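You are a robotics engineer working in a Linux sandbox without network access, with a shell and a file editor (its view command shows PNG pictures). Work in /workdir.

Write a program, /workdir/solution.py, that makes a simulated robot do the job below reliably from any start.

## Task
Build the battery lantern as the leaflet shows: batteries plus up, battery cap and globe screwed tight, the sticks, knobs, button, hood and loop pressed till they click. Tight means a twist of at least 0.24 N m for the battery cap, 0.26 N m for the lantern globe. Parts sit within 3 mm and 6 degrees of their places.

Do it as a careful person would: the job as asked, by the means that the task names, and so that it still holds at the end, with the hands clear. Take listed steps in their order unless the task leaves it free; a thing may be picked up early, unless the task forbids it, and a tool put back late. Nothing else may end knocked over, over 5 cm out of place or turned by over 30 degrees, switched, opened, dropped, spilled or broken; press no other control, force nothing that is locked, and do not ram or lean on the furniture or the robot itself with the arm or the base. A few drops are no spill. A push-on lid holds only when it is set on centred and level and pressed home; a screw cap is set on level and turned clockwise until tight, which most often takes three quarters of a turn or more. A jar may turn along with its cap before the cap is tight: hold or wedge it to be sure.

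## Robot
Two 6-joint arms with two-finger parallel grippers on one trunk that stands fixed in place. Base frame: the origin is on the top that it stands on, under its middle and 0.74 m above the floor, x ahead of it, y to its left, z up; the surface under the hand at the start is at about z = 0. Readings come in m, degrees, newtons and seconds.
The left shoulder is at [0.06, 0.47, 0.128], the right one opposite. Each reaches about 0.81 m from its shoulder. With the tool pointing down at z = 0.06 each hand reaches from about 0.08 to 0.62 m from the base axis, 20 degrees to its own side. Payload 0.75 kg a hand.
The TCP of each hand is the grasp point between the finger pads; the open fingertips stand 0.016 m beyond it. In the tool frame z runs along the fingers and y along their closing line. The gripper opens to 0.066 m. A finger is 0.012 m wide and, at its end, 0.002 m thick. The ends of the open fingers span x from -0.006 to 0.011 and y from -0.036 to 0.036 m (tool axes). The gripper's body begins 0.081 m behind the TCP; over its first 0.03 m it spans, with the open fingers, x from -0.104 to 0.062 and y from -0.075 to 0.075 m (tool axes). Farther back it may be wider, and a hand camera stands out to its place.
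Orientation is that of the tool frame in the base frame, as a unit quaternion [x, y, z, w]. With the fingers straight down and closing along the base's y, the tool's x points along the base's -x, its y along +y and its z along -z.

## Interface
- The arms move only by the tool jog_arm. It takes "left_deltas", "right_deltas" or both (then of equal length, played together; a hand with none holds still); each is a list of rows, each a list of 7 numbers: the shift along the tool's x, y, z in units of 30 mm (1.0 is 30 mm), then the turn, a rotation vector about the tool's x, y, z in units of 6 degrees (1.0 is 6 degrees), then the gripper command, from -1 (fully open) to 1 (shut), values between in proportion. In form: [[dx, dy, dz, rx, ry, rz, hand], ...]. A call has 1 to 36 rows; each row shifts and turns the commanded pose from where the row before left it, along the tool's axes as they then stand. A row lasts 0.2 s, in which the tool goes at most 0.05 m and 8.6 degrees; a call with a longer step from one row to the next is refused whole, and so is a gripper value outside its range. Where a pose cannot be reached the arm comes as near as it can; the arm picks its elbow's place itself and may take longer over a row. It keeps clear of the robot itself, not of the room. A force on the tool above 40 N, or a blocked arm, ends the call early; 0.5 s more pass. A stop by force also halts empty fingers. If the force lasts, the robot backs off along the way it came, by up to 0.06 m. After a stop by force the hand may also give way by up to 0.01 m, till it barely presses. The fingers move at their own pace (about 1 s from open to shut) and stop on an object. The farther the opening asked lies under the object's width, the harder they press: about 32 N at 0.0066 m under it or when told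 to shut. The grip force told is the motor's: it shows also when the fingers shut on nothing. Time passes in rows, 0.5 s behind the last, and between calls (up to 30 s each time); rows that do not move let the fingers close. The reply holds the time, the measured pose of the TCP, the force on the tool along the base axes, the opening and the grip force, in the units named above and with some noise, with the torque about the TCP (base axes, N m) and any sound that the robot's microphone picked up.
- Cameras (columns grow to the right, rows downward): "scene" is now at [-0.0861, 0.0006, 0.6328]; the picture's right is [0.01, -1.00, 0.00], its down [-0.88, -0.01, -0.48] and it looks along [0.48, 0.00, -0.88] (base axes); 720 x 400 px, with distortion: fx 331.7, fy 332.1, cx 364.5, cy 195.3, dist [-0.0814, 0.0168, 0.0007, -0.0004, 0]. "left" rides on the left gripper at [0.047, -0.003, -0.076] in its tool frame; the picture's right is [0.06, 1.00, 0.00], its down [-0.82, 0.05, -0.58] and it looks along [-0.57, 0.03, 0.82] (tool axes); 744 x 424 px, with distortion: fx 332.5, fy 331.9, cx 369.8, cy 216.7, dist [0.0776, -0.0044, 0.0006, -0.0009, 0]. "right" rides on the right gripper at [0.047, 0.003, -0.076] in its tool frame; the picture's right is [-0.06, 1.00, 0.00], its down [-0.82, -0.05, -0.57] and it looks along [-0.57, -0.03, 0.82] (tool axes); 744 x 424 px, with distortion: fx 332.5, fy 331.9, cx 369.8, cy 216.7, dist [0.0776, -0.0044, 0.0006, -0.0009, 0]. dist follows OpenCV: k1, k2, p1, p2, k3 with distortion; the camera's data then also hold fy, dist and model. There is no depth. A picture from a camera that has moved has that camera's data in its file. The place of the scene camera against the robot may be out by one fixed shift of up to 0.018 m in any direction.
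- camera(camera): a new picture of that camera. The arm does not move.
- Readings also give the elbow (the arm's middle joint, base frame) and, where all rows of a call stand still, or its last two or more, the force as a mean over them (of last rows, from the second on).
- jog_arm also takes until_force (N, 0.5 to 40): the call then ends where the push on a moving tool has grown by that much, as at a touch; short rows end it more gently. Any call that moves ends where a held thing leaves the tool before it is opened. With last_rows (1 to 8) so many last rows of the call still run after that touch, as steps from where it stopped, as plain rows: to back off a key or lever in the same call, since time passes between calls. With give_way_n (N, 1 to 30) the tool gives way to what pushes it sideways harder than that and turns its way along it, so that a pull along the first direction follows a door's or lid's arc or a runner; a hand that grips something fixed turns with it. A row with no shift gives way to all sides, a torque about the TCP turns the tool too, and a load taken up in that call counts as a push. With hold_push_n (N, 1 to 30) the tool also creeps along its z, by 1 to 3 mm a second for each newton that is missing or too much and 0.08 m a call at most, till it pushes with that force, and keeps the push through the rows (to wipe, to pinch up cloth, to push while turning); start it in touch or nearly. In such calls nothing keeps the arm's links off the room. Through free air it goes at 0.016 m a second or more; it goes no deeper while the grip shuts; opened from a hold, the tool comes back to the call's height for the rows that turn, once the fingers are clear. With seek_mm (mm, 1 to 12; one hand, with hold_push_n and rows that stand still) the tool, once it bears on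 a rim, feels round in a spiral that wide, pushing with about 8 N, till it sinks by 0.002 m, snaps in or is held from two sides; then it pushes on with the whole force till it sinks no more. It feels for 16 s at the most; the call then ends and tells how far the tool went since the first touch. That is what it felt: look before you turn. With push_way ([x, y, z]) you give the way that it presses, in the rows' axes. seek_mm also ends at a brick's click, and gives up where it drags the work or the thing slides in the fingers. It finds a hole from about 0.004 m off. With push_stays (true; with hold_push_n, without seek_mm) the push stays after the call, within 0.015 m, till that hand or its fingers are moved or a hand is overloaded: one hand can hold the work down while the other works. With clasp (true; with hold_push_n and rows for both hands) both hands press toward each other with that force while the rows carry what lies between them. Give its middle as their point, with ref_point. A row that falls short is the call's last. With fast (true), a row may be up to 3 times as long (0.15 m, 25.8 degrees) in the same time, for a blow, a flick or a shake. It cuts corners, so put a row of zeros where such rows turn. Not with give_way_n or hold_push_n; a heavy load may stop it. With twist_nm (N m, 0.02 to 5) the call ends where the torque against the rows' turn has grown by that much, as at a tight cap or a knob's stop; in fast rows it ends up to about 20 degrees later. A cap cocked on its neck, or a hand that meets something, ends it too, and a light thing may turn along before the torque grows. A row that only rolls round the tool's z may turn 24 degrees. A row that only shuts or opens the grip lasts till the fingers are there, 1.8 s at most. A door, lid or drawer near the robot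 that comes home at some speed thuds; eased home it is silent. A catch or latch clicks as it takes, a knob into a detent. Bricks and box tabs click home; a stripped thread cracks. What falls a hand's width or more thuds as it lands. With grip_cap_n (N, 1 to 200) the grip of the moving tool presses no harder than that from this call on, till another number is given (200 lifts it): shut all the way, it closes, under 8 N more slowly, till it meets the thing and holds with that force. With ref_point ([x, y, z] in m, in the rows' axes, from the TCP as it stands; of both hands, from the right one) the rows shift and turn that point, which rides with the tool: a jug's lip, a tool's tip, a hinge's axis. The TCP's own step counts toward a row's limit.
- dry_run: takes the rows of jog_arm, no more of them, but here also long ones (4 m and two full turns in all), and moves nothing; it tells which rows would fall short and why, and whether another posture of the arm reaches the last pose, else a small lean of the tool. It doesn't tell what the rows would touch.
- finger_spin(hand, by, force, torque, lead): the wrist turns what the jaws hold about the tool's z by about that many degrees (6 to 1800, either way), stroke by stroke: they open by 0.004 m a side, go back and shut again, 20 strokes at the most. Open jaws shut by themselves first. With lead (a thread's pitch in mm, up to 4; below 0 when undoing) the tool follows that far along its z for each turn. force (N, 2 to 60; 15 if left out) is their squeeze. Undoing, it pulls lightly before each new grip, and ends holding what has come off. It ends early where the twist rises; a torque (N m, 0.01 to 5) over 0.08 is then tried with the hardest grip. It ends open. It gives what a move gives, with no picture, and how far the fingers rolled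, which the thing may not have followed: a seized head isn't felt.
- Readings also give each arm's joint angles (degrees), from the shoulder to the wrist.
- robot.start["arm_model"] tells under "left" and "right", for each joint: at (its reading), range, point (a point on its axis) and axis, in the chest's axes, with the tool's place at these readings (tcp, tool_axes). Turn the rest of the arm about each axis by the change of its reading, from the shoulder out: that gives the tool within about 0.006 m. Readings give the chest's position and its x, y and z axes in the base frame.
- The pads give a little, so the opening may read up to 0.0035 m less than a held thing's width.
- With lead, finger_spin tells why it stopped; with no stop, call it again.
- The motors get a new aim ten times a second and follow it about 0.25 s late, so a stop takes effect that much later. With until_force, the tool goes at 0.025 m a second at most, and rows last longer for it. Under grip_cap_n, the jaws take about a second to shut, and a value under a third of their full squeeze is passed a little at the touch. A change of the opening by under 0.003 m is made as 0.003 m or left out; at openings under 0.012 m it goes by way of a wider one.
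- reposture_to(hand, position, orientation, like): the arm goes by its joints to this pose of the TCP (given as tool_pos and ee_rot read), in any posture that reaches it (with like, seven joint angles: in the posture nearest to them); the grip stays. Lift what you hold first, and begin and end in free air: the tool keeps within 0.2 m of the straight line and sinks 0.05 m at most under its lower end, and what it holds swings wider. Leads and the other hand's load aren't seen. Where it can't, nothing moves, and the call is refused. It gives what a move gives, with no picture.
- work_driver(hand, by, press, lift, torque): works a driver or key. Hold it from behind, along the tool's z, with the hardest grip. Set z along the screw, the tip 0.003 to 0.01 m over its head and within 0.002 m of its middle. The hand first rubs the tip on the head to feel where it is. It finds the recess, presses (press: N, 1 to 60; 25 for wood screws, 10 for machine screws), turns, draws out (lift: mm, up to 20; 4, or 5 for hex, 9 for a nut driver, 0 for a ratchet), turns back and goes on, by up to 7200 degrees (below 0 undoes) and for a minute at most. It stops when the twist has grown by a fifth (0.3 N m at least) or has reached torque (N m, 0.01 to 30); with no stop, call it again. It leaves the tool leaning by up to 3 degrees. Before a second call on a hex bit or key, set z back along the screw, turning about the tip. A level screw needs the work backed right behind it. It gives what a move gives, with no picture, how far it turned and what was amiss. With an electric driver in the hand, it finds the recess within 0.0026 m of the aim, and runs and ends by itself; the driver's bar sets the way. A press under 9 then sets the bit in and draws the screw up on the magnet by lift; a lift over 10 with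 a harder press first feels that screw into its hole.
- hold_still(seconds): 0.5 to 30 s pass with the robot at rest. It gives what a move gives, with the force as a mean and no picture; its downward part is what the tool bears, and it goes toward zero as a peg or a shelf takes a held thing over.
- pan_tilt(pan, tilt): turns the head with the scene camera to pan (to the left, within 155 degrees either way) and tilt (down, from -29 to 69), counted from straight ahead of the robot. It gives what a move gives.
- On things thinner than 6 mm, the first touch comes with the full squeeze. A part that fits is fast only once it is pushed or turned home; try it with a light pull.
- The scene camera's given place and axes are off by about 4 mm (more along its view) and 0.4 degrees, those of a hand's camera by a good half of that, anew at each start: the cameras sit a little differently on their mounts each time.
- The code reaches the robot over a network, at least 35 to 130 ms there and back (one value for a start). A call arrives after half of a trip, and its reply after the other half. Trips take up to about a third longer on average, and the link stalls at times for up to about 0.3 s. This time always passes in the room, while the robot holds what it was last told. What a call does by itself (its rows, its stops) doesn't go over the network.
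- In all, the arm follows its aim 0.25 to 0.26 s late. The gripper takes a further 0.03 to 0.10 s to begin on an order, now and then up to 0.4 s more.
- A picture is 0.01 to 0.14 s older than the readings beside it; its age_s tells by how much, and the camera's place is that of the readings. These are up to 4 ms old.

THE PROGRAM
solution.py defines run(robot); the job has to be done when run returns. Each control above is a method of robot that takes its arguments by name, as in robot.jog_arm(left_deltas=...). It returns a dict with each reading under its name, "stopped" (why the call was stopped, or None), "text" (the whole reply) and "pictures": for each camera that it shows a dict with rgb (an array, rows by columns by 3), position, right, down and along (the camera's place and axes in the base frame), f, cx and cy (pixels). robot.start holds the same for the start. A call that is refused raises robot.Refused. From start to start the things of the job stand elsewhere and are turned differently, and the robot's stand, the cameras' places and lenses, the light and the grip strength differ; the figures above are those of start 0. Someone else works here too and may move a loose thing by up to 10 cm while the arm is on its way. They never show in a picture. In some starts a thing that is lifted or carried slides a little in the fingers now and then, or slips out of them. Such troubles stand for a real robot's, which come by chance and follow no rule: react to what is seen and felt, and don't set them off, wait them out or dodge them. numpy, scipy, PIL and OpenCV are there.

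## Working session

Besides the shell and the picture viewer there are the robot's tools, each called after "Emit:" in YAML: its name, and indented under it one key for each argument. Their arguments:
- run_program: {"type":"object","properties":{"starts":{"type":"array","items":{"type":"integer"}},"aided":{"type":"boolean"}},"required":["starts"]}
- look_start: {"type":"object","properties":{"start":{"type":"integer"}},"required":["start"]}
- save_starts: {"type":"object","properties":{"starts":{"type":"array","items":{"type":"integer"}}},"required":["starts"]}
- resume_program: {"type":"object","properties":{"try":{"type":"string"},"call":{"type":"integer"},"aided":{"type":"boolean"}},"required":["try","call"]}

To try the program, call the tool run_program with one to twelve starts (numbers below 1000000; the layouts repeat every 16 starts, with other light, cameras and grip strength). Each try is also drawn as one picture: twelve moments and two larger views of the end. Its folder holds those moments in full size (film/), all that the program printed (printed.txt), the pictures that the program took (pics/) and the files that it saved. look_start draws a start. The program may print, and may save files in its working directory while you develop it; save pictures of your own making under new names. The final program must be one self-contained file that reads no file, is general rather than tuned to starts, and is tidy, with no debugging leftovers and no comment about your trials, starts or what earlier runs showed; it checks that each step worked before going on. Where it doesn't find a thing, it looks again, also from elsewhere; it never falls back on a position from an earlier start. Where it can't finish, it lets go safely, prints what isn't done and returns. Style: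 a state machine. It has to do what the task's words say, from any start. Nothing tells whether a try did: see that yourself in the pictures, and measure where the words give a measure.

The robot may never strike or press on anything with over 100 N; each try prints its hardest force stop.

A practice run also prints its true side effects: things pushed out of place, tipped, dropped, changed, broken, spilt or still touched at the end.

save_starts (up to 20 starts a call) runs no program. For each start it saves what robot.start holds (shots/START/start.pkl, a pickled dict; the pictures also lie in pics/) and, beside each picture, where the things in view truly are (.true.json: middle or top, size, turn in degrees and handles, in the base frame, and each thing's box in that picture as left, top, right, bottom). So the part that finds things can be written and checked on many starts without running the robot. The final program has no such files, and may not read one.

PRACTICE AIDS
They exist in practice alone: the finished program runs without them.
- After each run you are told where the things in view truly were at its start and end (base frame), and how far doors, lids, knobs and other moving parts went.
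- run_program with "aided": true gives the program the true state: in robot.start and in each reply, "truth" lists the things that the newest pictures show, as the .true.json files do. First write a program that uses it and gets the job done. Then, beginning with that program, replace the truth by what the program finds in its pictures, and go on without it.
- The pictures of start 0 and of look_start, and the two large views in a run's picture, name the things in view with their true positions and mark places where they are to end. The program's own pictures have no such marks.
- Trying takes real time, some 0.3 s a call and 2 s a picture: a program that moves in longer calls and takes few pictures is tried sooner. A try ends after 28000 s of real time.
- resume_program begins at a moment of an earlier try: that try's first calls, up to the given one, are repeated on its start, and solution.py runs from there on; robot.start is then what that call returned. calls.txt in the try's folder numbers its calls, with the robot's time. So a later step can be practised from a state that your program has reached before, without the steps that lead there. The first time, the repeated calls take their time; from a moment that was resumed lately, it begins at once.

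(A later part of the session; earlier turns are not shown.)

```bash
cd /workdir && ls && wc -l src/*.py exp/*.py
```

```text
build.py
dev_vis.py
ds.py
exp
kin.py
lib.py
m_foot.py
m_parts.py
pics
runs
shots
solution.py
src
start0
t1.py
t10.py
t11.py
t12.py
t13.py
t2.py
t20.py
t21.py
t22.py
t23.py
t24.py
t25.py
t3.py
t4.py
t5.py
t6.py
t7.py
t8.py
t9.py
tmp
tools.py
v.py
vis.py
xlib.py
  342 src/a_geo.py
  195 src/b_models.py
   63 src/c_arm.py
  146 src/d_motion.py
  113 src/e_space.py
   67 src/f_calibrate.py
  139 src/g_detect.py
   17 src/h_scene.py
  113 exp/base.py
   22 exp/e1.py
   17 exp/e2.py
   16 exp/e3.py
   17 exp/e4.py
   18 exp/e5.py
   21 exp/e6.py
   19 exp/e7.py
 1325 total
```

View /workdir/tmp/b.png

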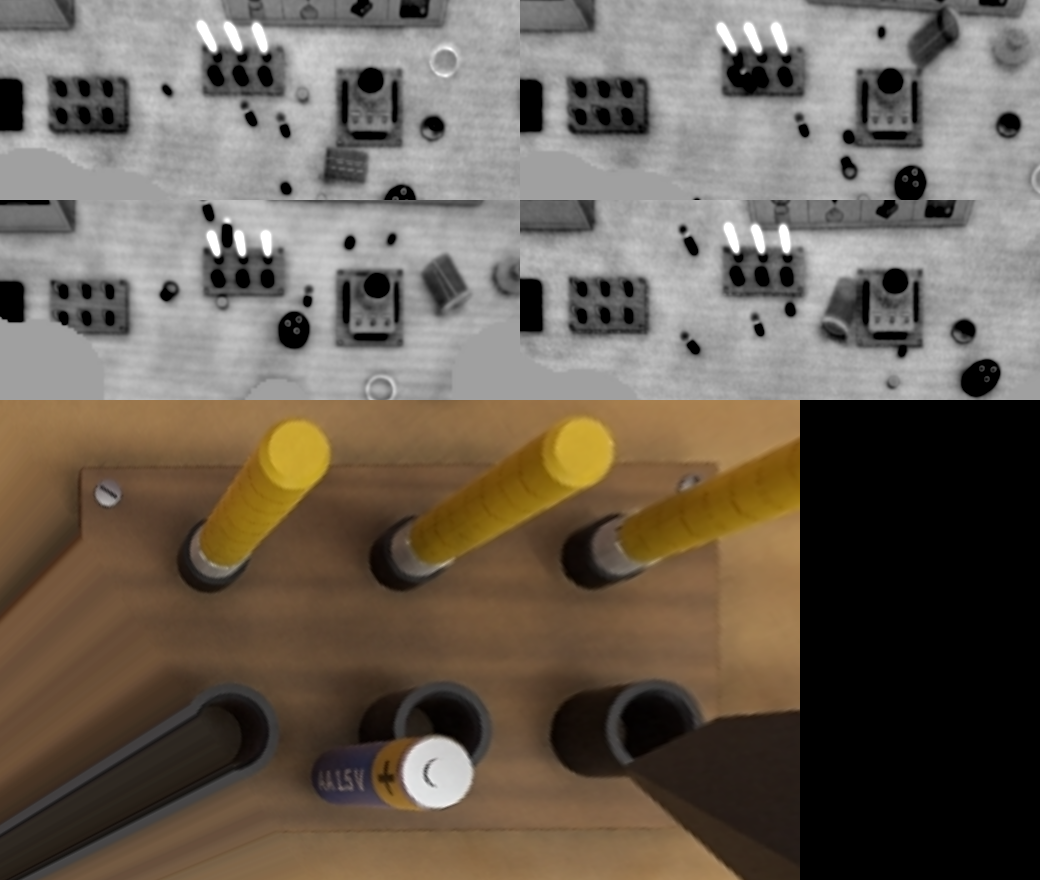

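```bash
cd /workdir && cat src/a_geo.py src/b_models.py
```

```text
"""Builds the battery lantern with two arms, as a state machine.

Each arm first calibrates itself on its own fingers and on the lantern's foot. The head camera finds the parts, the hand
cameras fit edge models to them, and every part is then taken, aligned, pushed or screwed home, and checked.
Shapes are written in millimetres; everything else is in metres and radians unless a name says otherwise.
"""
import itertools

import cv2
import numpy as np
from scipy.ndimage import gaussian_filter1d
from scipy.optimize import least_squares
from scipy.spatial import ConvexHull
from scipy.spatial.transform import Rotation

MM = 0.001
DEG = np.pi / 180
UP = np.array([0.0, 0.0, 1.0])


# ---------------------------------------------------------------- poses

def turn(vector):
    return cv2.Rodrigues(np.array(vector, float))[0]


def turn_of(matrix):
    return Rotation.from_matrix(matrix).as_rotvec()


def pose(rotation=None, position=(0, 0, 0)):
    result = np.eye(4)
    if rotation is not None:
        result[:3, :3] = rotation
    result[:3, 3] = position
    return result


def inverse(frame):
    return pose(frame[:3, :3].T, -frame[:3, :3].T @ frame[:3, 3])


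def apply(frame, points):
    return np.asarray(points) @ frame[:3, :3].T + frame[:3, 3]


def shifted(frame, shift):
    return pose(frame[:3, :3], frame[:3, 3] + shift)


def nudged(frame, change):
    """The frame shifted by change[:3] and turned about its own origin by change[3:], in the parent's axes."""
    return pose(turn(change[3:6]) @ frame[:3, :3], frame[:3, 3] + change[:3])


def change_between(frame, origin):
    return np.r_[frame[:3, 3] - origin[:3, 3], turn_of(frame[:3, :3] @ origin[:3, :3].T)]


def unit(vectors):
    return vectors / np.maximum(np.linalg.norm(vectors, axis=-1, keepdims=True), 1e-12)


def swing(source, target):
    """The shortest rotation that takes one direction to another."""
    axis = np.cross(source, target)
    return turn(unit(axis) * np.arctan2(np.linalg.norm(axis), np.dot(source, target)))


def angle_between(first, second):
    return np.arctan2(np.linalg.norm(np.cross(first, second)), np.dot(first, second))


def wrapped(angle, period=2 * np.pi):
    return (angle + period / 2) % period - period / 2


def heading(vector):
    return np.arctan2(vector[1], vector[0])


def spread(shift_mm, turn_deg):
    """The covariance of a pose from its standard deviations."""
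    return np.diag(np.r_[np.ones(3) * shift_mm * MM, np.ones(3) * turn_deg * DEG] ** 2)


# ---------------------------------------------------------------- pictures and edge models

class View:
    """A picture with its camera; screens are solids that may hide things in it."""

    def __init__(self, picture):
        left, _, right = np.linalg.svd(np.array([picture["right"], picture["down"], picture["along"]]).T)
        self.frame = pose(left @ right, picture["position"])
        self.focal = np.array([picture["f"], picture.get("fy", picture["f"])])
        self.centre = np.array([picture["cx"], picture["cy"]])
        self.distortion = np.array(picture.get("dist", np.zeros(5)), float)
        self.image = np.asarray(picture["rgb"], np.float32)
        self.height, self.width = self.image.shape[:2]
        self.screens = []

    @property
    def eye(self):
        return self.frame[:3, 3]

    def project(self, points):
        local = (points - self.eye) @ self.frame[:3, :3]
        depth = np.maximum(local[..., 2], 1e-3)
        x, y = np.clip(local[..., 0] / depth, -2, 2), np.clip(local[..., 1] / depth, -2, 2)
        k1, k2, p1, p2, k3 = self.distortion
        square = x * x + y * y
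        gain = 1 + square * (k1 + square * (k2 + square * k3))
        return np.stack([x * gain + 2 * p1 * x * y + p2 * (square + 2 * x * x),
                         y * gain + p1 * (square + 2 * y * y) + 2 * p2 * x * y], -1) * self.focal + self.centre

    def rays(self, pixels):
        matrix = np.array([[self.focal[0], 0, self.centre[0]], [0, self.focal[1], self.centre[1]], [0, 0, 1]])
        flat = cv2.undistortPointsIter(np.array(pixels, float).reshape(-1, 1, 2), matrix, self.distortion,
                                       None, None, (3, 30, 1e-9)).reshape(-1, 2)
        return unit(np.c_[flat, np.ones(len(flat))] @ self.frame[:3, :3].T)

    def on_level(self, pixels, height):
        rays = self.rays(pixels)
        return self.eye + rays * ((height - self.eye[2]) / np.minimum(rays[:, 2], -1e-3))[:, None]

    def inside(self, pixels, margin=3):
        return ((pixels > margin) & (pixels < np.array([self.width, self.height]) - 1 - margin)).all(-1)

    def colours(self, pixels, blend=cv2.INTER_LINEAR):
        grid = np.atleast_3d(pixels).reshape(len(pixels), -1, 2).astype(np.float32)
        found = cv2.remap(self.image, grid[..., 0], grid[..., 1], blend, borderMode=cv2.BORDER_REPLICATE)
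        return found.reshape(pixels.shape[:-1] + (3,))


# The colour step expected across an edge, from outside to inside; ANY takes a step of any colour.
ANY = (0, 0, 0)
GREEN = (-0.7, 1.4, -0.7)
DARK = (-0.6, -0.6, -0.6)
LIGHT = (0.6, 0.6, 0.6)
PALE = (-0.2, 0, 1.2)
RED = (0.5, -1.2, 0)
YELLOW = (0.5, 0.6, -1.0)
BLUE = (-0.9, -0.3, 0.6)
ORANGE = (0.8, -0.4, -0.9)
STEEL = (1.2, -0.6, 0.6)


class Shape:
    """Edges to look for and solids that hide them.

    An edge is a row of circles swept along a curve: its silhouette counts while the surface normal lies within
    `half` degrees of the middle normal, and otherwise it may show as a crease. Inside is to the left of the curve.
    """

    def __init__(self, tint=ANY):
        self.rows = np.zeros((0, 18))
        self.solids = []
        self.tint = tint

    def paint(self, tint):
        self.tint = tint
        return self

    def sweep(self, centres, tangents, normals, radius, half, crease, step=None):
        count = len(centres)
        fixed = [radius * MM, np.cos(half * DEG), crease, *self.tint, *(self.tint if step is None else step)]
        rows = np.c_[centres * MM, np.broadcast_to(tangents, (count, 3)), np.broadcast_to(normals, (count, 3)),
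                     np.tile(fixed, (count, 1))]
        self.rows = np.vstack([self.rows, rows])
        return self

    def rim(self, radius, height, count, at=(0, 0), fillet=0, facing=45, half=45, crease=1, arc=(0, 360), step=None):
        angles = (arc[0] + (np.arange(count) + 0.5) * (arc[1] - arc[0]) / count) * DEG
        outward = np.c_[np.cos(angles), np.sin(angles), 0 * angles]
        normals = outward * np.cos(facing * DEG) + UP * np.sin(facing * DEG)
        inset = fillet / np.cos(half * DEG) if half < 90 else 0
        return self.sweep(outward * radius + [*at, height] - inset * normals, np.cross(UP, outward), normals,
                          fillet, half, crease, step)

    def edge(self, start, end, count, normal=(0, 0, 1), fillet=0, half=45, crease=1, step=None):
        start, end, normal = np.array(start, float), np.array(end, float), unit(np.array(normal, float))
        centres = start + ((np.arange(count) + 0.5) / count)[:, None] * (end - start)
        return self.sweep(centres - fillet / np.cos(half * DEG) * normal, unit(end - start), normal,
                          fillet, half, crease, step)

    def wall(self, radius, low, high, count, at=(0, 0), normal=(1, 0, 0), half=180):
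        centres = np.c_[np.tile(at, (count, 1)), low + (np.arange(count) + 0.5) / count * (high - low)]
        return self.sweep(centres, UP, unit(np.array(normal, float)), radius, half, 0)

    def tube(self, inner, outer, low, high, at=(0, 0), skin=0.4):
        sizes = [inner + skin if inner else 0, outer - skin, low + skin, high - skin, *at]
        self.solids.append((np.eye(4), "tube", np.array(sizes) * MM))
        return self

    def hull(self, corners, skin=0.4):
        planes = np.unique(ConvexHull(np.array(corners, float) * MM).equations.round(6), axis=0)
        planes[:, 3] += skin * MM
        self.solids.append((np.eye(4), "hull", planes))
        return self

    def join(self, other, frame=np.eye(4), edges=True):
        if edges:
            rows, back = other.rows, frame[:3, :3].T
            moved = np.c_[apply(frame, rows[:, :3]), rows[:, 3:6] @ back, rows[:, 6:9] @ back, rows[:, 9:]]
            self.rows = np.vstack([self.rows, moved])
        self.solids += other.placed(frame)
        return self

    def placed(self, frame):
        return [(frame @ local, kind, sizes) for local, kind, sizes in self.solids]

    def outline(self, eye):
        """Points, directions, weights and colour steps of all edges as they show from a place."""
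        rows = self.rows
        centres, tangents, normals, radii = rows[:, :3], rows[:, 3:6], rows[:, 6:9], rows[:, 9:10]
        sight = eye - centres
        sight = sight - tangents * (sight * tangents).sum(1, keepdims=True)
        sine = np.clip(radii / np.linalg.norm(sight, axis=1, keepdims=True), 0, 1)
        sight = unit(sight)
        aside = np.cross(tangents, sight) * np.sqrt(1 - sine ** 2)
        sides = [sine * sight + aside, sine * sight - aside]
        shows = [((side * normals).sum(1) >= rows[:, 10]) & (sine[:, 0] < 1) for side in sides]
        crease = rows[:, 11] * (~shows[0] & ~shows[1] & ((sight * normals).sum(1) > 0))
        return (np.vstack([centres + radii * way for way in (*sides, normals)]),
                np.vstack([tangents, -tangents, tangents]), np.r_[shows[0], shows[1], crease],
                np.vstack([rows[:, 12:15], rows[:, 12:15], rows[:, 15:18]]))


def hidden(points, eye, solids):
    """Which points lie in or behind one of the solids, seen from the eye."""
    result = np.zeros(len(points), bool)
    for frame, kind, sizes in solids:
        back = inverse(frame)
        start = apply(back, points)
        way = apply(back, eye) - start
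        way[abs(way) < 1e-9] = 1e-9
        if kind == "hull":
            rate = way @ sizes[:, :3].T
            rate[abs(rate) < 1e-12] = 1e-12
            reach = -(start @ sizes[:, :3].T + sizes[:, 3]) / rate
            result |= np.where(rate < 0, reach, 0).max(1, initial=0) < np.where(rate > 0, reach, 1).min(1, initial=1)
        else:
            ends = (sizes[2:4, None] - start[:, 2]) / way[:, 2]
            first, last = np.maximum(ends.min(0), 0), np.minimum(ends.max(0), 1)
            flat, flat_way = start[:, :2] - sizes[4:], way[:, :2]
            nearest = np.clip(-(flat * flat_way).sum(1) / (flat_way ** 2).sum(1), first, last)
            radii = [np.linalg.norm(flat + along[:, None] * flat_way, axis=1) for along in (nearest, first, last)]
            result |= (first < last) & (radii[0] < sizes[1]) & (np.maximum(radii[1], radii[2]) > sizes[0])
    return result


class Outline:
    """The visible edge points of a shape in a view, with the inward normals in the picture."""

    def __init__(self, shape, view, frame):
        eye = apply(inverse(frame), view.eye)
        points, ways, weights, steps = shape.outline(eye)
        index = np.flatnonzero(weights > 0)
        world = apply(frame, points[index])
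        pixels = view.project(world)
        along = view.project(world + 1e-4 * ways[index] @ frame[:3, :3].T) - pixels
        keep = (np.linalg.norm(along, axis=1) > 1e-3) & view.inside(pixels)
        keep &= ~hidden(points[index], eye, shape.solids) & ~hidden(world, view.eye, view.screens)
        self.view, self.index = view, index[keep]
        self.points, self.weights, self.steps = points[self.index], weights[self.index], steps[self.index]
        self.pixels, self.along = pixels[keep], unit(along[keep])
        self.normals = np.c_[self.along[:, 1], -self.along[:, 0]]

    def match(self, scale):
        """For each point the offset in pixels to the likeliest edge along its normal, and that edge's strength."""
        reach = int(2 * scale + 3)
        offsets = np.arange(-reach, reach + 0.01, 0.5)
        line = self.pixels[:, None] + self.normals[:, None] * offsets[None, :, None]
        profile = sum(self.view.colours(line + side * self.along[:, None], cv2.INTER_CUBIC) for side in (-1, 0, 1)) / 3
        slope = 2 * gaussian_filter1d(profile, 1.2, axis=1, order=1)[:, 4:-4]
        response = np.where(self.steps.any(1)[:, None], np.maximum((slope * self.steps[:, None]).sum(-1), 0),
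                            np.linalg.norm(slope, axis=-1))
        before, middle, after = response[:, :-2], response[:, 1:-1], response[:, 2:]
        peak = (middle >= before) & (middle > after)
        place = offsets[5:-5] + peak * 0.25 * (before - after) / np.minimum(before - 2 * middle + after, -1e-6)
        score = peak * np.sqrt(np.maximum(middle - 2, 0)) * np.exp(-0.5 * (place / scale) ** 2)
        best = np.arange(len(score)), score.argmax(1)
        return place[best], (score[best] > 0) * np.clip((middle[best] - 2) / 5, 0, 1)

    def best_shift(self, reach):
        """The shift in pixels at which the outline as a whole meets the most edges."""
        smooth = cv2.GaussianBlur(self.view.image, (0, 0), 1.2)
        slopes = np.dstack([cv2.Sobel(smooth, cv2.CV_32F, 1, 0), cv2.Sobel(smooth, cv2.CV_32F, 0, 1)]) / 8
        slopes = np.pad(slopes, ((reach, reach), (reach, reach), (0, 0)))
        size = 2 * reach + 1
        votes = np.zeros((size, size))
        for (u, v), (a, b), step in zip(self.pixels.round().astype(int), self.normals, self.steps):
            patch = slopes[v:v + size, u:u + size]
            across, along = a * patch[..., :3] + b * patch[..., 3:], b * patch[..., :3] - a * patch[..., 3:]
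            if step.any():
                votes += np.clip(across @ step - 0.7 * abs(along @ step), 0, 6)
            else:
                votes += np.clip(np.linalg.norm(across, axis=-1) - 0.7 * np.linalg.norm(along, axis=-1), 0, 6)
        row, column = np.unravel_index(votes.argmax(), votes.shape)
        return np.array([column - reach, row - reach], float)

    def slopes(self, frame):
        """How far each point moves along its normal for a small change of the frame."""
        here = self.view.project(apply(frame, self.points))
        moved = [self.view.project(apply(nudged(frame, change * 1e-5), self.points)) for change in np.eye(6)]
        return ((np.array(moved) - here) * self.normals).sum(-1).T / 1e-5


class Fit:
    """The pose of a shape in one or more views, near a guess of the given covariance."""

    def __init__(self, shape, views, guess, covariance, search=0, start=None, scales=(4, 3, 2, 1.5, 1, 1)):
        views = views if isinstance(views, list) else [views]
        self.frame = (guess if start is None else start).copy()
        self.quality, self.count, self.information = 0.0, 0, np.zeros((6, 6))
        prior = np.linalg.inv(covariance)
        if search:
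            self.search(Outline(shape, views[-1], self.frame), search, covariance)
        for scale in scales:
            outlines = [outline for outline in (Outline(shape, view, self.frame) for view in views) if len(outline.index)]
            if not outlines:
                break
            offsets, strengths = (np.concatenate(values) for values in zip(*(line.match(scale) for line in outlines)))
            slopes = np.vstack([line.slopes(self.frame) for line in outlines])
            weights = np.concatenate([line.weights for line in outlines])
            known, change = change_between(self.frame, guess), np.zeros(6)
            for _ in range(3):
                misses = offsets - slopes @ change
                trust = weights * strengths / (1 + (2 * misses / scale) ** 2) / scale ** 2
                self.information = slopes.T @ (slopes * trust[:, None])
                change = np.linalg.solve(self.information + prior, slopes.T @ (trust * offsets) - prior @ known)
            self.frame = nudged(self.frame, change)
            self.quality = float((weights * strengths * (abs(misses) < 1)).sum() / weights.sum())
            self.count = len(weights)
        self.covariance = np.linalg.inv(self.information + prior)

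    def search(self, outline, reach, covariance):
        if len(outline.index):
            shift, slopes = outline.best_shift(reach), outline.slopes(self.frame)
            normal = slopes.T @ slopes + np.linalg.inv(covariance)
            self.frame = nudged(self.frame, np.linalg.solve(normal, slopes.T @ (outline.normals @ shift)))


# ---------------------------------------------------------------- the hand and the parts

NECK = np.array([16.1, 0])
PINS = {"black knob": (-40.1, 28.2), "red button": (-40.1, 0), "white knob": (-40.1, -28.2)}
THIRDS = np.array([[np.cos(angle), np.sin(angle)] for angle in np.array([0, 120, 240]) * DEG])
TUBES = NECK + 15 * THIRDS
SOCKETS = 12.5 * THIRDS
PAD = np.array([2.7, 0, 12]) * MM
DOWN = np.diag([-1.0, 1, -1])

# Sections of one finger in the tool's frame: z, least and greatest x, inner and outer y from the fingertip's face.
FINGER = np.array([[16, -2, 7.8, 0, 2.1], [6, -5.6, 11.4, 1, 7], [-8, -10.7, 16.4, 2.4, 13],
                   [-30, -18.7, 24.3, 4.6, 22], [-48, -29, 31, 4.6, 28], [-68, -26, 26, 4.6, 28]])
PALM = np.array([(x, y, z) for x in (-28, 0, 24) for y in range(-76, 77, 19) for z in (-68, -100)]
                + [(x, y, z) for x, z in ((36, -76), (48, -69), (60, -82)) for y in (-8, 8)]
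                + [(x, y, z) for x, z in ((-45, -108), (-68, -92), (-90, -82), (-111, -122), (-83, -140)) for y in (-22, 0, 22)]
                + [(x, y, z) for x in (-35, 35) for y in (-40, 40) for z in (-140, -190, -235)])


def finger_corners(width, sections=FINGER):
    return [[(x, side * (width / 2 + y), z) for z, *sizes in sections for x in sizes[:2] for y in sizes[2:]]
            for side in (-1, 1)]


def hand_points(width):
    """Points on the hand's skin for an opening, in metres."""
    sections = np.vstack([FINGER, (FINGER[1:] + FINGER[:-1]) / 2])
    return np.vstack([*finger_corners(width / MM, sections), PALM]) * MM


def finger_shape(width):
    shape = Shape(DARK)
    for side in (-1, 1):
        for *ends, count in (((14.27, 15.8, -16), (7.82, 2.08, 15.91), 40), ((6, -0.04, 15.91), (-2, -0.06, 15.91), 14),
                             ((-2, -0.06, 15.91), (-18.68, 4.6, -30), 40)):
            start, end = [(x, side * (width / 2 + y), z) for x, y, z in ends][::side]
            shape.edge(start, end, count, (1, 0, -1), half=0)
    return shape


def finger_screens(width, tool):
    shape = Shape()
    for corners in finger_corners(width / MM, FINGER[[0, 2, 3]]) + finger_corners(width / MM, FINGER[3:]):
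        shape.hull(corners, -0.7)
    return shape.placed(tool)


def foot_shape(bare=True):
    """The foot on its board; bare while the battery tubes still show."""
    shape, long, wide, corner, top = Shape(GREEN), 56, 44, 11.7, 19.3
    for side in (-1, 1):
        shape.edge([side * long, -side * (wide - corner), top], [side * long, side * (wide - corner), top], 24, (side, 0, 1), 1, crease=0)
        shape.edge([side * (long - corner), side * wide, top], [-side * (long - corner), side * wide, top], 30, (0, side, 1), 1, crease=0)
    for quarter, (a, b) in enumerate([(1, 1), (-1, 1), (-1, -1), (1, -1)]):
        at, arc = (a * (long - corner), b * (wide - corner)), (90 * quarter, 90 * quarter + 90)
        shape.paint(GREEN).rim(corner, top, 6, at, 1, crease=0, arc=arc).wall(corner, 7, top - 1, 3, at, (a, b, 0), 45)
        shape.rim(corner, 6, 6, at, facing=-45, arc=arc).paint(PALE).rim(3.24, 6.37, 20, (a * 69.1, b * 59.1))
    shape.hull([(a * (long - u), b * (wide - v), z) for a in (-1, 1) for b in (-1, 1) for z in (6, top - 0.5) for u, v in ((0.5, 7), (7, 0.5))])
    shape.paint(GREEN).wall(29.1, top, 36, 8, NECK).tube(23, 29.1, 0, 36, NECK).tube(23, 25, 0, 54, NECK)
    for at in PINS.values():
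        shape.paint(STEEL).rim(2.67, 28.5, 12, at, 0.4).tube(0, 2.67, 0, 28.5, at)
    if bare:
        shape.paint(GREEN).rim(23, 54, 60, NECK, facing=135, step=DARK)
        for at in TUBES:
            shape.paint(LIGHT).rim(9.75, 53.4, 20, at).rim(8.55, 53.4, 20, at, facing=135, step=DARK).tube(8.55, 9.75, 0, 53.4, at)
    return shape


def knob_shape(tint, radius):
    return (Shape(tint).rim(radius, 14.8, 40, fillet=1.2, crease=0.3, step=LIGHT).rim(radius, 0, 40, facing=-45, fillet=0.3)
            .wall(radius, 1, 13, 8).tube(0, radius, 0, 14.4))


def battery_shape():
    return (Shape(BLUE).rim(6.9, 0, 24, facing=-45, fillet=0.5).wall(6.9, 1, 35, 20).rim(6.9, 36, 24, facing=0, half=0, step=YELLOW)
            .paint(ANY).wall(6.9, 37, 48, 5).paint((-0.5, -0.4, 1.2)).rim(6.9, 49, 24, fillet=0.6, crease=0.5).tube(0, 6.9, 0, 49))


def stick_shape():
    return (Shape(YELLOW).rim(5.87, 66, 24, fillet=1.5, crease=0).wall(5.87, 18, 64, 24).rim(5.87, 16.9, 20, facing=0, half=0)
            .tube(0, 5.87, 16.9, 65.4).paint(PALE).wall(6.8, 8.7, 16.9, 4).rim(6.8, 8.7, 24, facing=-45).tube(0, 6.8, 8.7, 16.9))


def ring_shape():
    return (Shape(ORANGE).rim(29, 8, 60, fillet=0.5, crease=0.3, step=LIGHT).rim(29, 0, 60, facing=-45, fillet=0.5).wall(29, 1, 7, 3)
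            .rim(25, 8, 60, facing=135, fillet=0.5, crease=0.3, step=DARK).rim(25, 0, 60, facing=-135, fillet=0.5).tube(25, 29, 0, 8))


def reflector_shape():
    return (Shape((-0.5, -0.2, 1.2)).rim(22, 9.5, 60, facing=35, half=35).paint(ANY).rim(6.05, 20, 20, fillet=0.6)
            .wall(6.05, 14, 19, 3).rim(22, 0, 40, facing=-45).tube(0, 22, 0, 9.5).tube(0, 6.05, 0, 19.7))


def cap_shape():
    shape = (Shape(DARK).rim(29, 0, 60, facing=-45, fillet=0.5).wall(29, 1, 27.5, 10).rim(29, 28.5, 60, fillet=0.5, crease=0.3, step=LIGHT)
             .rim(24, 44.5, 60, fillet=0.5, crease=0.3, step=LIGHT).rim(22, 44.5, 60, facing=135, crease=0.5, step=DARK)
             .tube(0, 29, 0, 28.5).tube(22, 24, 0, 44.5).tube(0, 24, 0, 35.5))
    for at in SOCKETS:
        shape.paint(LIGHT).rim(6.64, 44.6, 24, at).rim(4, 44.6, 16, at, facing=135, step=DARK).tube(0, 6.64, 0, 44.6, at)
    return shape


def hood_shape():
    return (Shape(GREEN).rim(35.6, 9.9, 80, facing=35, half=35, crease=0.2, step=LIGHT).rim(35.6, 7, 80, facing=-45)
            .rim(14.8, 29, 40, fillet=0.6, step=LIGHT).rim(14.8, 18, 40, facing=35, half=0, step=DARK)
            .paint(DARK).wall(14.8, 18, 28, 4).wall(3.85, 29, 36, 3).rim(3.85, 29, 14, half=0)
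            .paint(ANY).rim(3.85, 37, 16, fillet=0.6, step=LIGHT).tube(0, 35.6, 7, 9.9).tube(0, 14.8, 0, 29).tube(0, 3.85, 0, 37))


def globe_shape():
    return (Shape(GREEN).rim(28, 0, 60, facing=-45, crease=0).wall(28, 1, 10, 5).rim(28, 11, 60, crease=0).rim(25.5, 0, 60, facing=-135, crease=0)
            .rim(26.5, 11, 60, half=0, step=(0.7, -1.4, 0.7)).tube(25.5, 28, 0, 11).paint(PALE).wall(26.5, 13, 87, 24).rim(26.5, 88, 60))


BOW = pose(turn([0, np.pi / 2, 0]), [0, 0, 25.2 * MM])


def loop_shape():
    bow = Shape(DARK).rim(13.1, 0, 48, fillet=2.1, half=180, crease=0).tube(11, 15.2, -1.3, 1.3)
    return (Shape(DARK).rim(8.8, 0, 30, facing=-45, fillet=0.4, crease=0).wall(8.8, 1, 11.7, 8).rim(8.8, 12.7, 30, fillet=0.6, crease=0)
            .tube(0, 8.8, 0, 12.7).join(bow, BOW))


# How surfaces differ from the table: the logarithms of red by green and of green by blue, and half that of green.
TONES = {"black": (-0.12, -0.26, -0.47), "white": (-0.19, -0.32, 0.17), "red": (0.75, -0.1, -0.45), "green": (-0.62, -0.01, -0.11),
         "blue": (-0.25, -0.62, -0.32), "gold": (-0.02, 0.05, -0.04), "steel": (-0.12, -0.36, 0.05), "orange": (0.35, 0.32, -0.19),
         "yellow": (-0.04, 0.72, 0.06), "glass": (-0.16, -0.29, 0.05), "board": (0.05, -0.05, -0.25), "paper": (-0.2, -0.3, 0.2)}


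def circle(radius, height, count=16):
    angles = np.arange(count) * 2 * np.pi / count
    return np.c_[radius * np.cos(angles), radius * np.sin(angles), np.full(count, height)]


def drum(tone, radius, low, high, at=(0, 0)):
    """A convex patch of one tone for the sketch of a part."""
    return [(tone, (np.vstack([circle(radius, low), circle(radius, high)]) + [*at, 0]) * MM)]


def hoop(tone, inner, outer, low, high, frame=np.eye(4)):
    corners = np.stack([circle(radius, z) for radius in (inner, outer) for z in (low, high)], 1) * MM
    return [(tone, apply(frame, np.vstack([corners[index - 1], corners[index]]))) for index in range(len(corners))]


def resting(tilt, height):
    """The frame of a part at rest over the origin, with its top tipped toward x."""
    return pose(turn([0, tilt * DEG, 0]), [0, 0, height * MM])


class Kind:
    """A kind of part, upright with its origin at the bottom.

    The profile lists radius, bottom and top of its sections, and the rests are the ways it can stand or lie. The fingers
    take it where it is `width` wide, with their pads `level` over its bottom and `aside` from its axis.
    """

    def __init__(self, name, shape, sketch, profile, rests, width, level, aside=0, count=1):
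        self.name, self.shape, self.sketch, self.profile, self.count = name, shape, sketch, np.array(profile) * MM, count
        self.width, self.level, self.aside = width * MM, level * MM, aside * MM
        self.radius, self.height = self.profile[:, 0].max(), self.profile[:, 2].max()
        self.middle = UP * self.height / 2
        self.rests = [resting(*rest) for rest in rests]
        self.points = np.vstack([circle(radius, z, 12) for radius, *ends in self.profile for z in ends])

    def grasp(self, pitch, level=None):
        """The tool's frame in the part's frame, closing along y and pitched away from the part's top."""
        rotation = turn([0, pitch, 0]) @ DOWN
        return pose(rotation, [0, self.aside, self.level if level is None else level] - rotation @ PAD)


def knob_kind(name, tint, tone, radius):
    return Kind(name, knob_shape(tint, radius), drum(tone, radius, 0, 15), [(radius, 0, 15)], [(0, 0)], 2 * radius, 9)


KNOBS = [knob_kind("black knob", DARK, "black", 9.55), knob_kind("red button", RED, "red", 7.35),
         knob_kind("white knob", PALE, "white", 9.55)]
BATTERY = Kind("battery", battery_shape(), drum("blue", 7, 0, 36) + drum("gold", 7, 36, 49) + drum("steel", 7, 49, 50),
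               [(7, 0, 50)], [(0, 0), (90, 7)], 14, 46, count=3)
CAP = Kind("battery cap", cap_shape(), drum("black", 29, 0, 28.5) + drum("black", 24, 28.5, 44.5)
           + sum((drum("white", 6.6, 44.5, 44.6, at) for at in SOCKETS), []), [(29, 0, 28.5), (24, 28.5, 44.6)], [(0, 0)], 58, 18)
RING = Kind("seal ring", ring_shape(), hoop("orange", 25, 29, 0, 8), [(29, 0, 8)], [(0, 0)], 4, 7, 27)
STICK = Kind("led stick", stick_shape(), drum("yellow", 5.9, 17, 66) + drum("steel", 6.8, 8.7, 17),
             [(2, 0, 8.7), (6.8, 8.7, 17), (5.9, 17, 66)], [(0, 11), (90, 7)], 11.8, 58, count=3)
REFLECTOR = Kind("reflector cap", reflector_shape(), drum("steel", 22, 0, 9.5) + drum("steel", 6, 9.5, 20),
                 [(22, 0, 9.5), (6, 9.5, 20)], [(0, 0)], 44, 6.5)
GLOBE = Kind("globe", globe_shape(), drum("glass", 27.5, 11, 88) + hoop("green", 25.5, 28.3, 0, 11),
             [(28.3, 0, 88)], [(0, 0), (90, 28)], 56, 64)
HOOD = Kind("hood", hood_shape(), drum("green", 35.6, 7, 10) + drum("green", 14.8, 10, 29),
            [(26, 0, 7), (35.6, 7, 10), (25, 10, 14), (14.8, 14, 29), (3.9, 29, 37)], [(0, 0)], 29.6, 24.5)
LOOP = Kind("carry loop", loop_shape(), drum("black", 8.8, 0, 12.7) + hoop("black", 11, 15.2, -2, 2, BOW),
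            [(8.8, 0, 12.7), (15.2, 20, 30), (8, 30, 40.5)], [(0, 0), (103, 10.5)], 17.6, 7)
FOOT = Kind("foot", foot_shape(), [("green", np.array([(x, y, z) for x in (-55, 55) for y in (-43, 43) for z in (6, 19)]) * MM)]
            + drum("green", 28, 19, 54, NECK) + drum("black", 23, 54, 54.1, NECK), [(60, 0, 54)], [(0, 0)], 0, 0)
KINDS = {kind.name: kind for kind in (*KNOBS, BATTERY, CAP, RING, STICK, REFLECTOR, GLOBE, HOOD, LOOP)}
```

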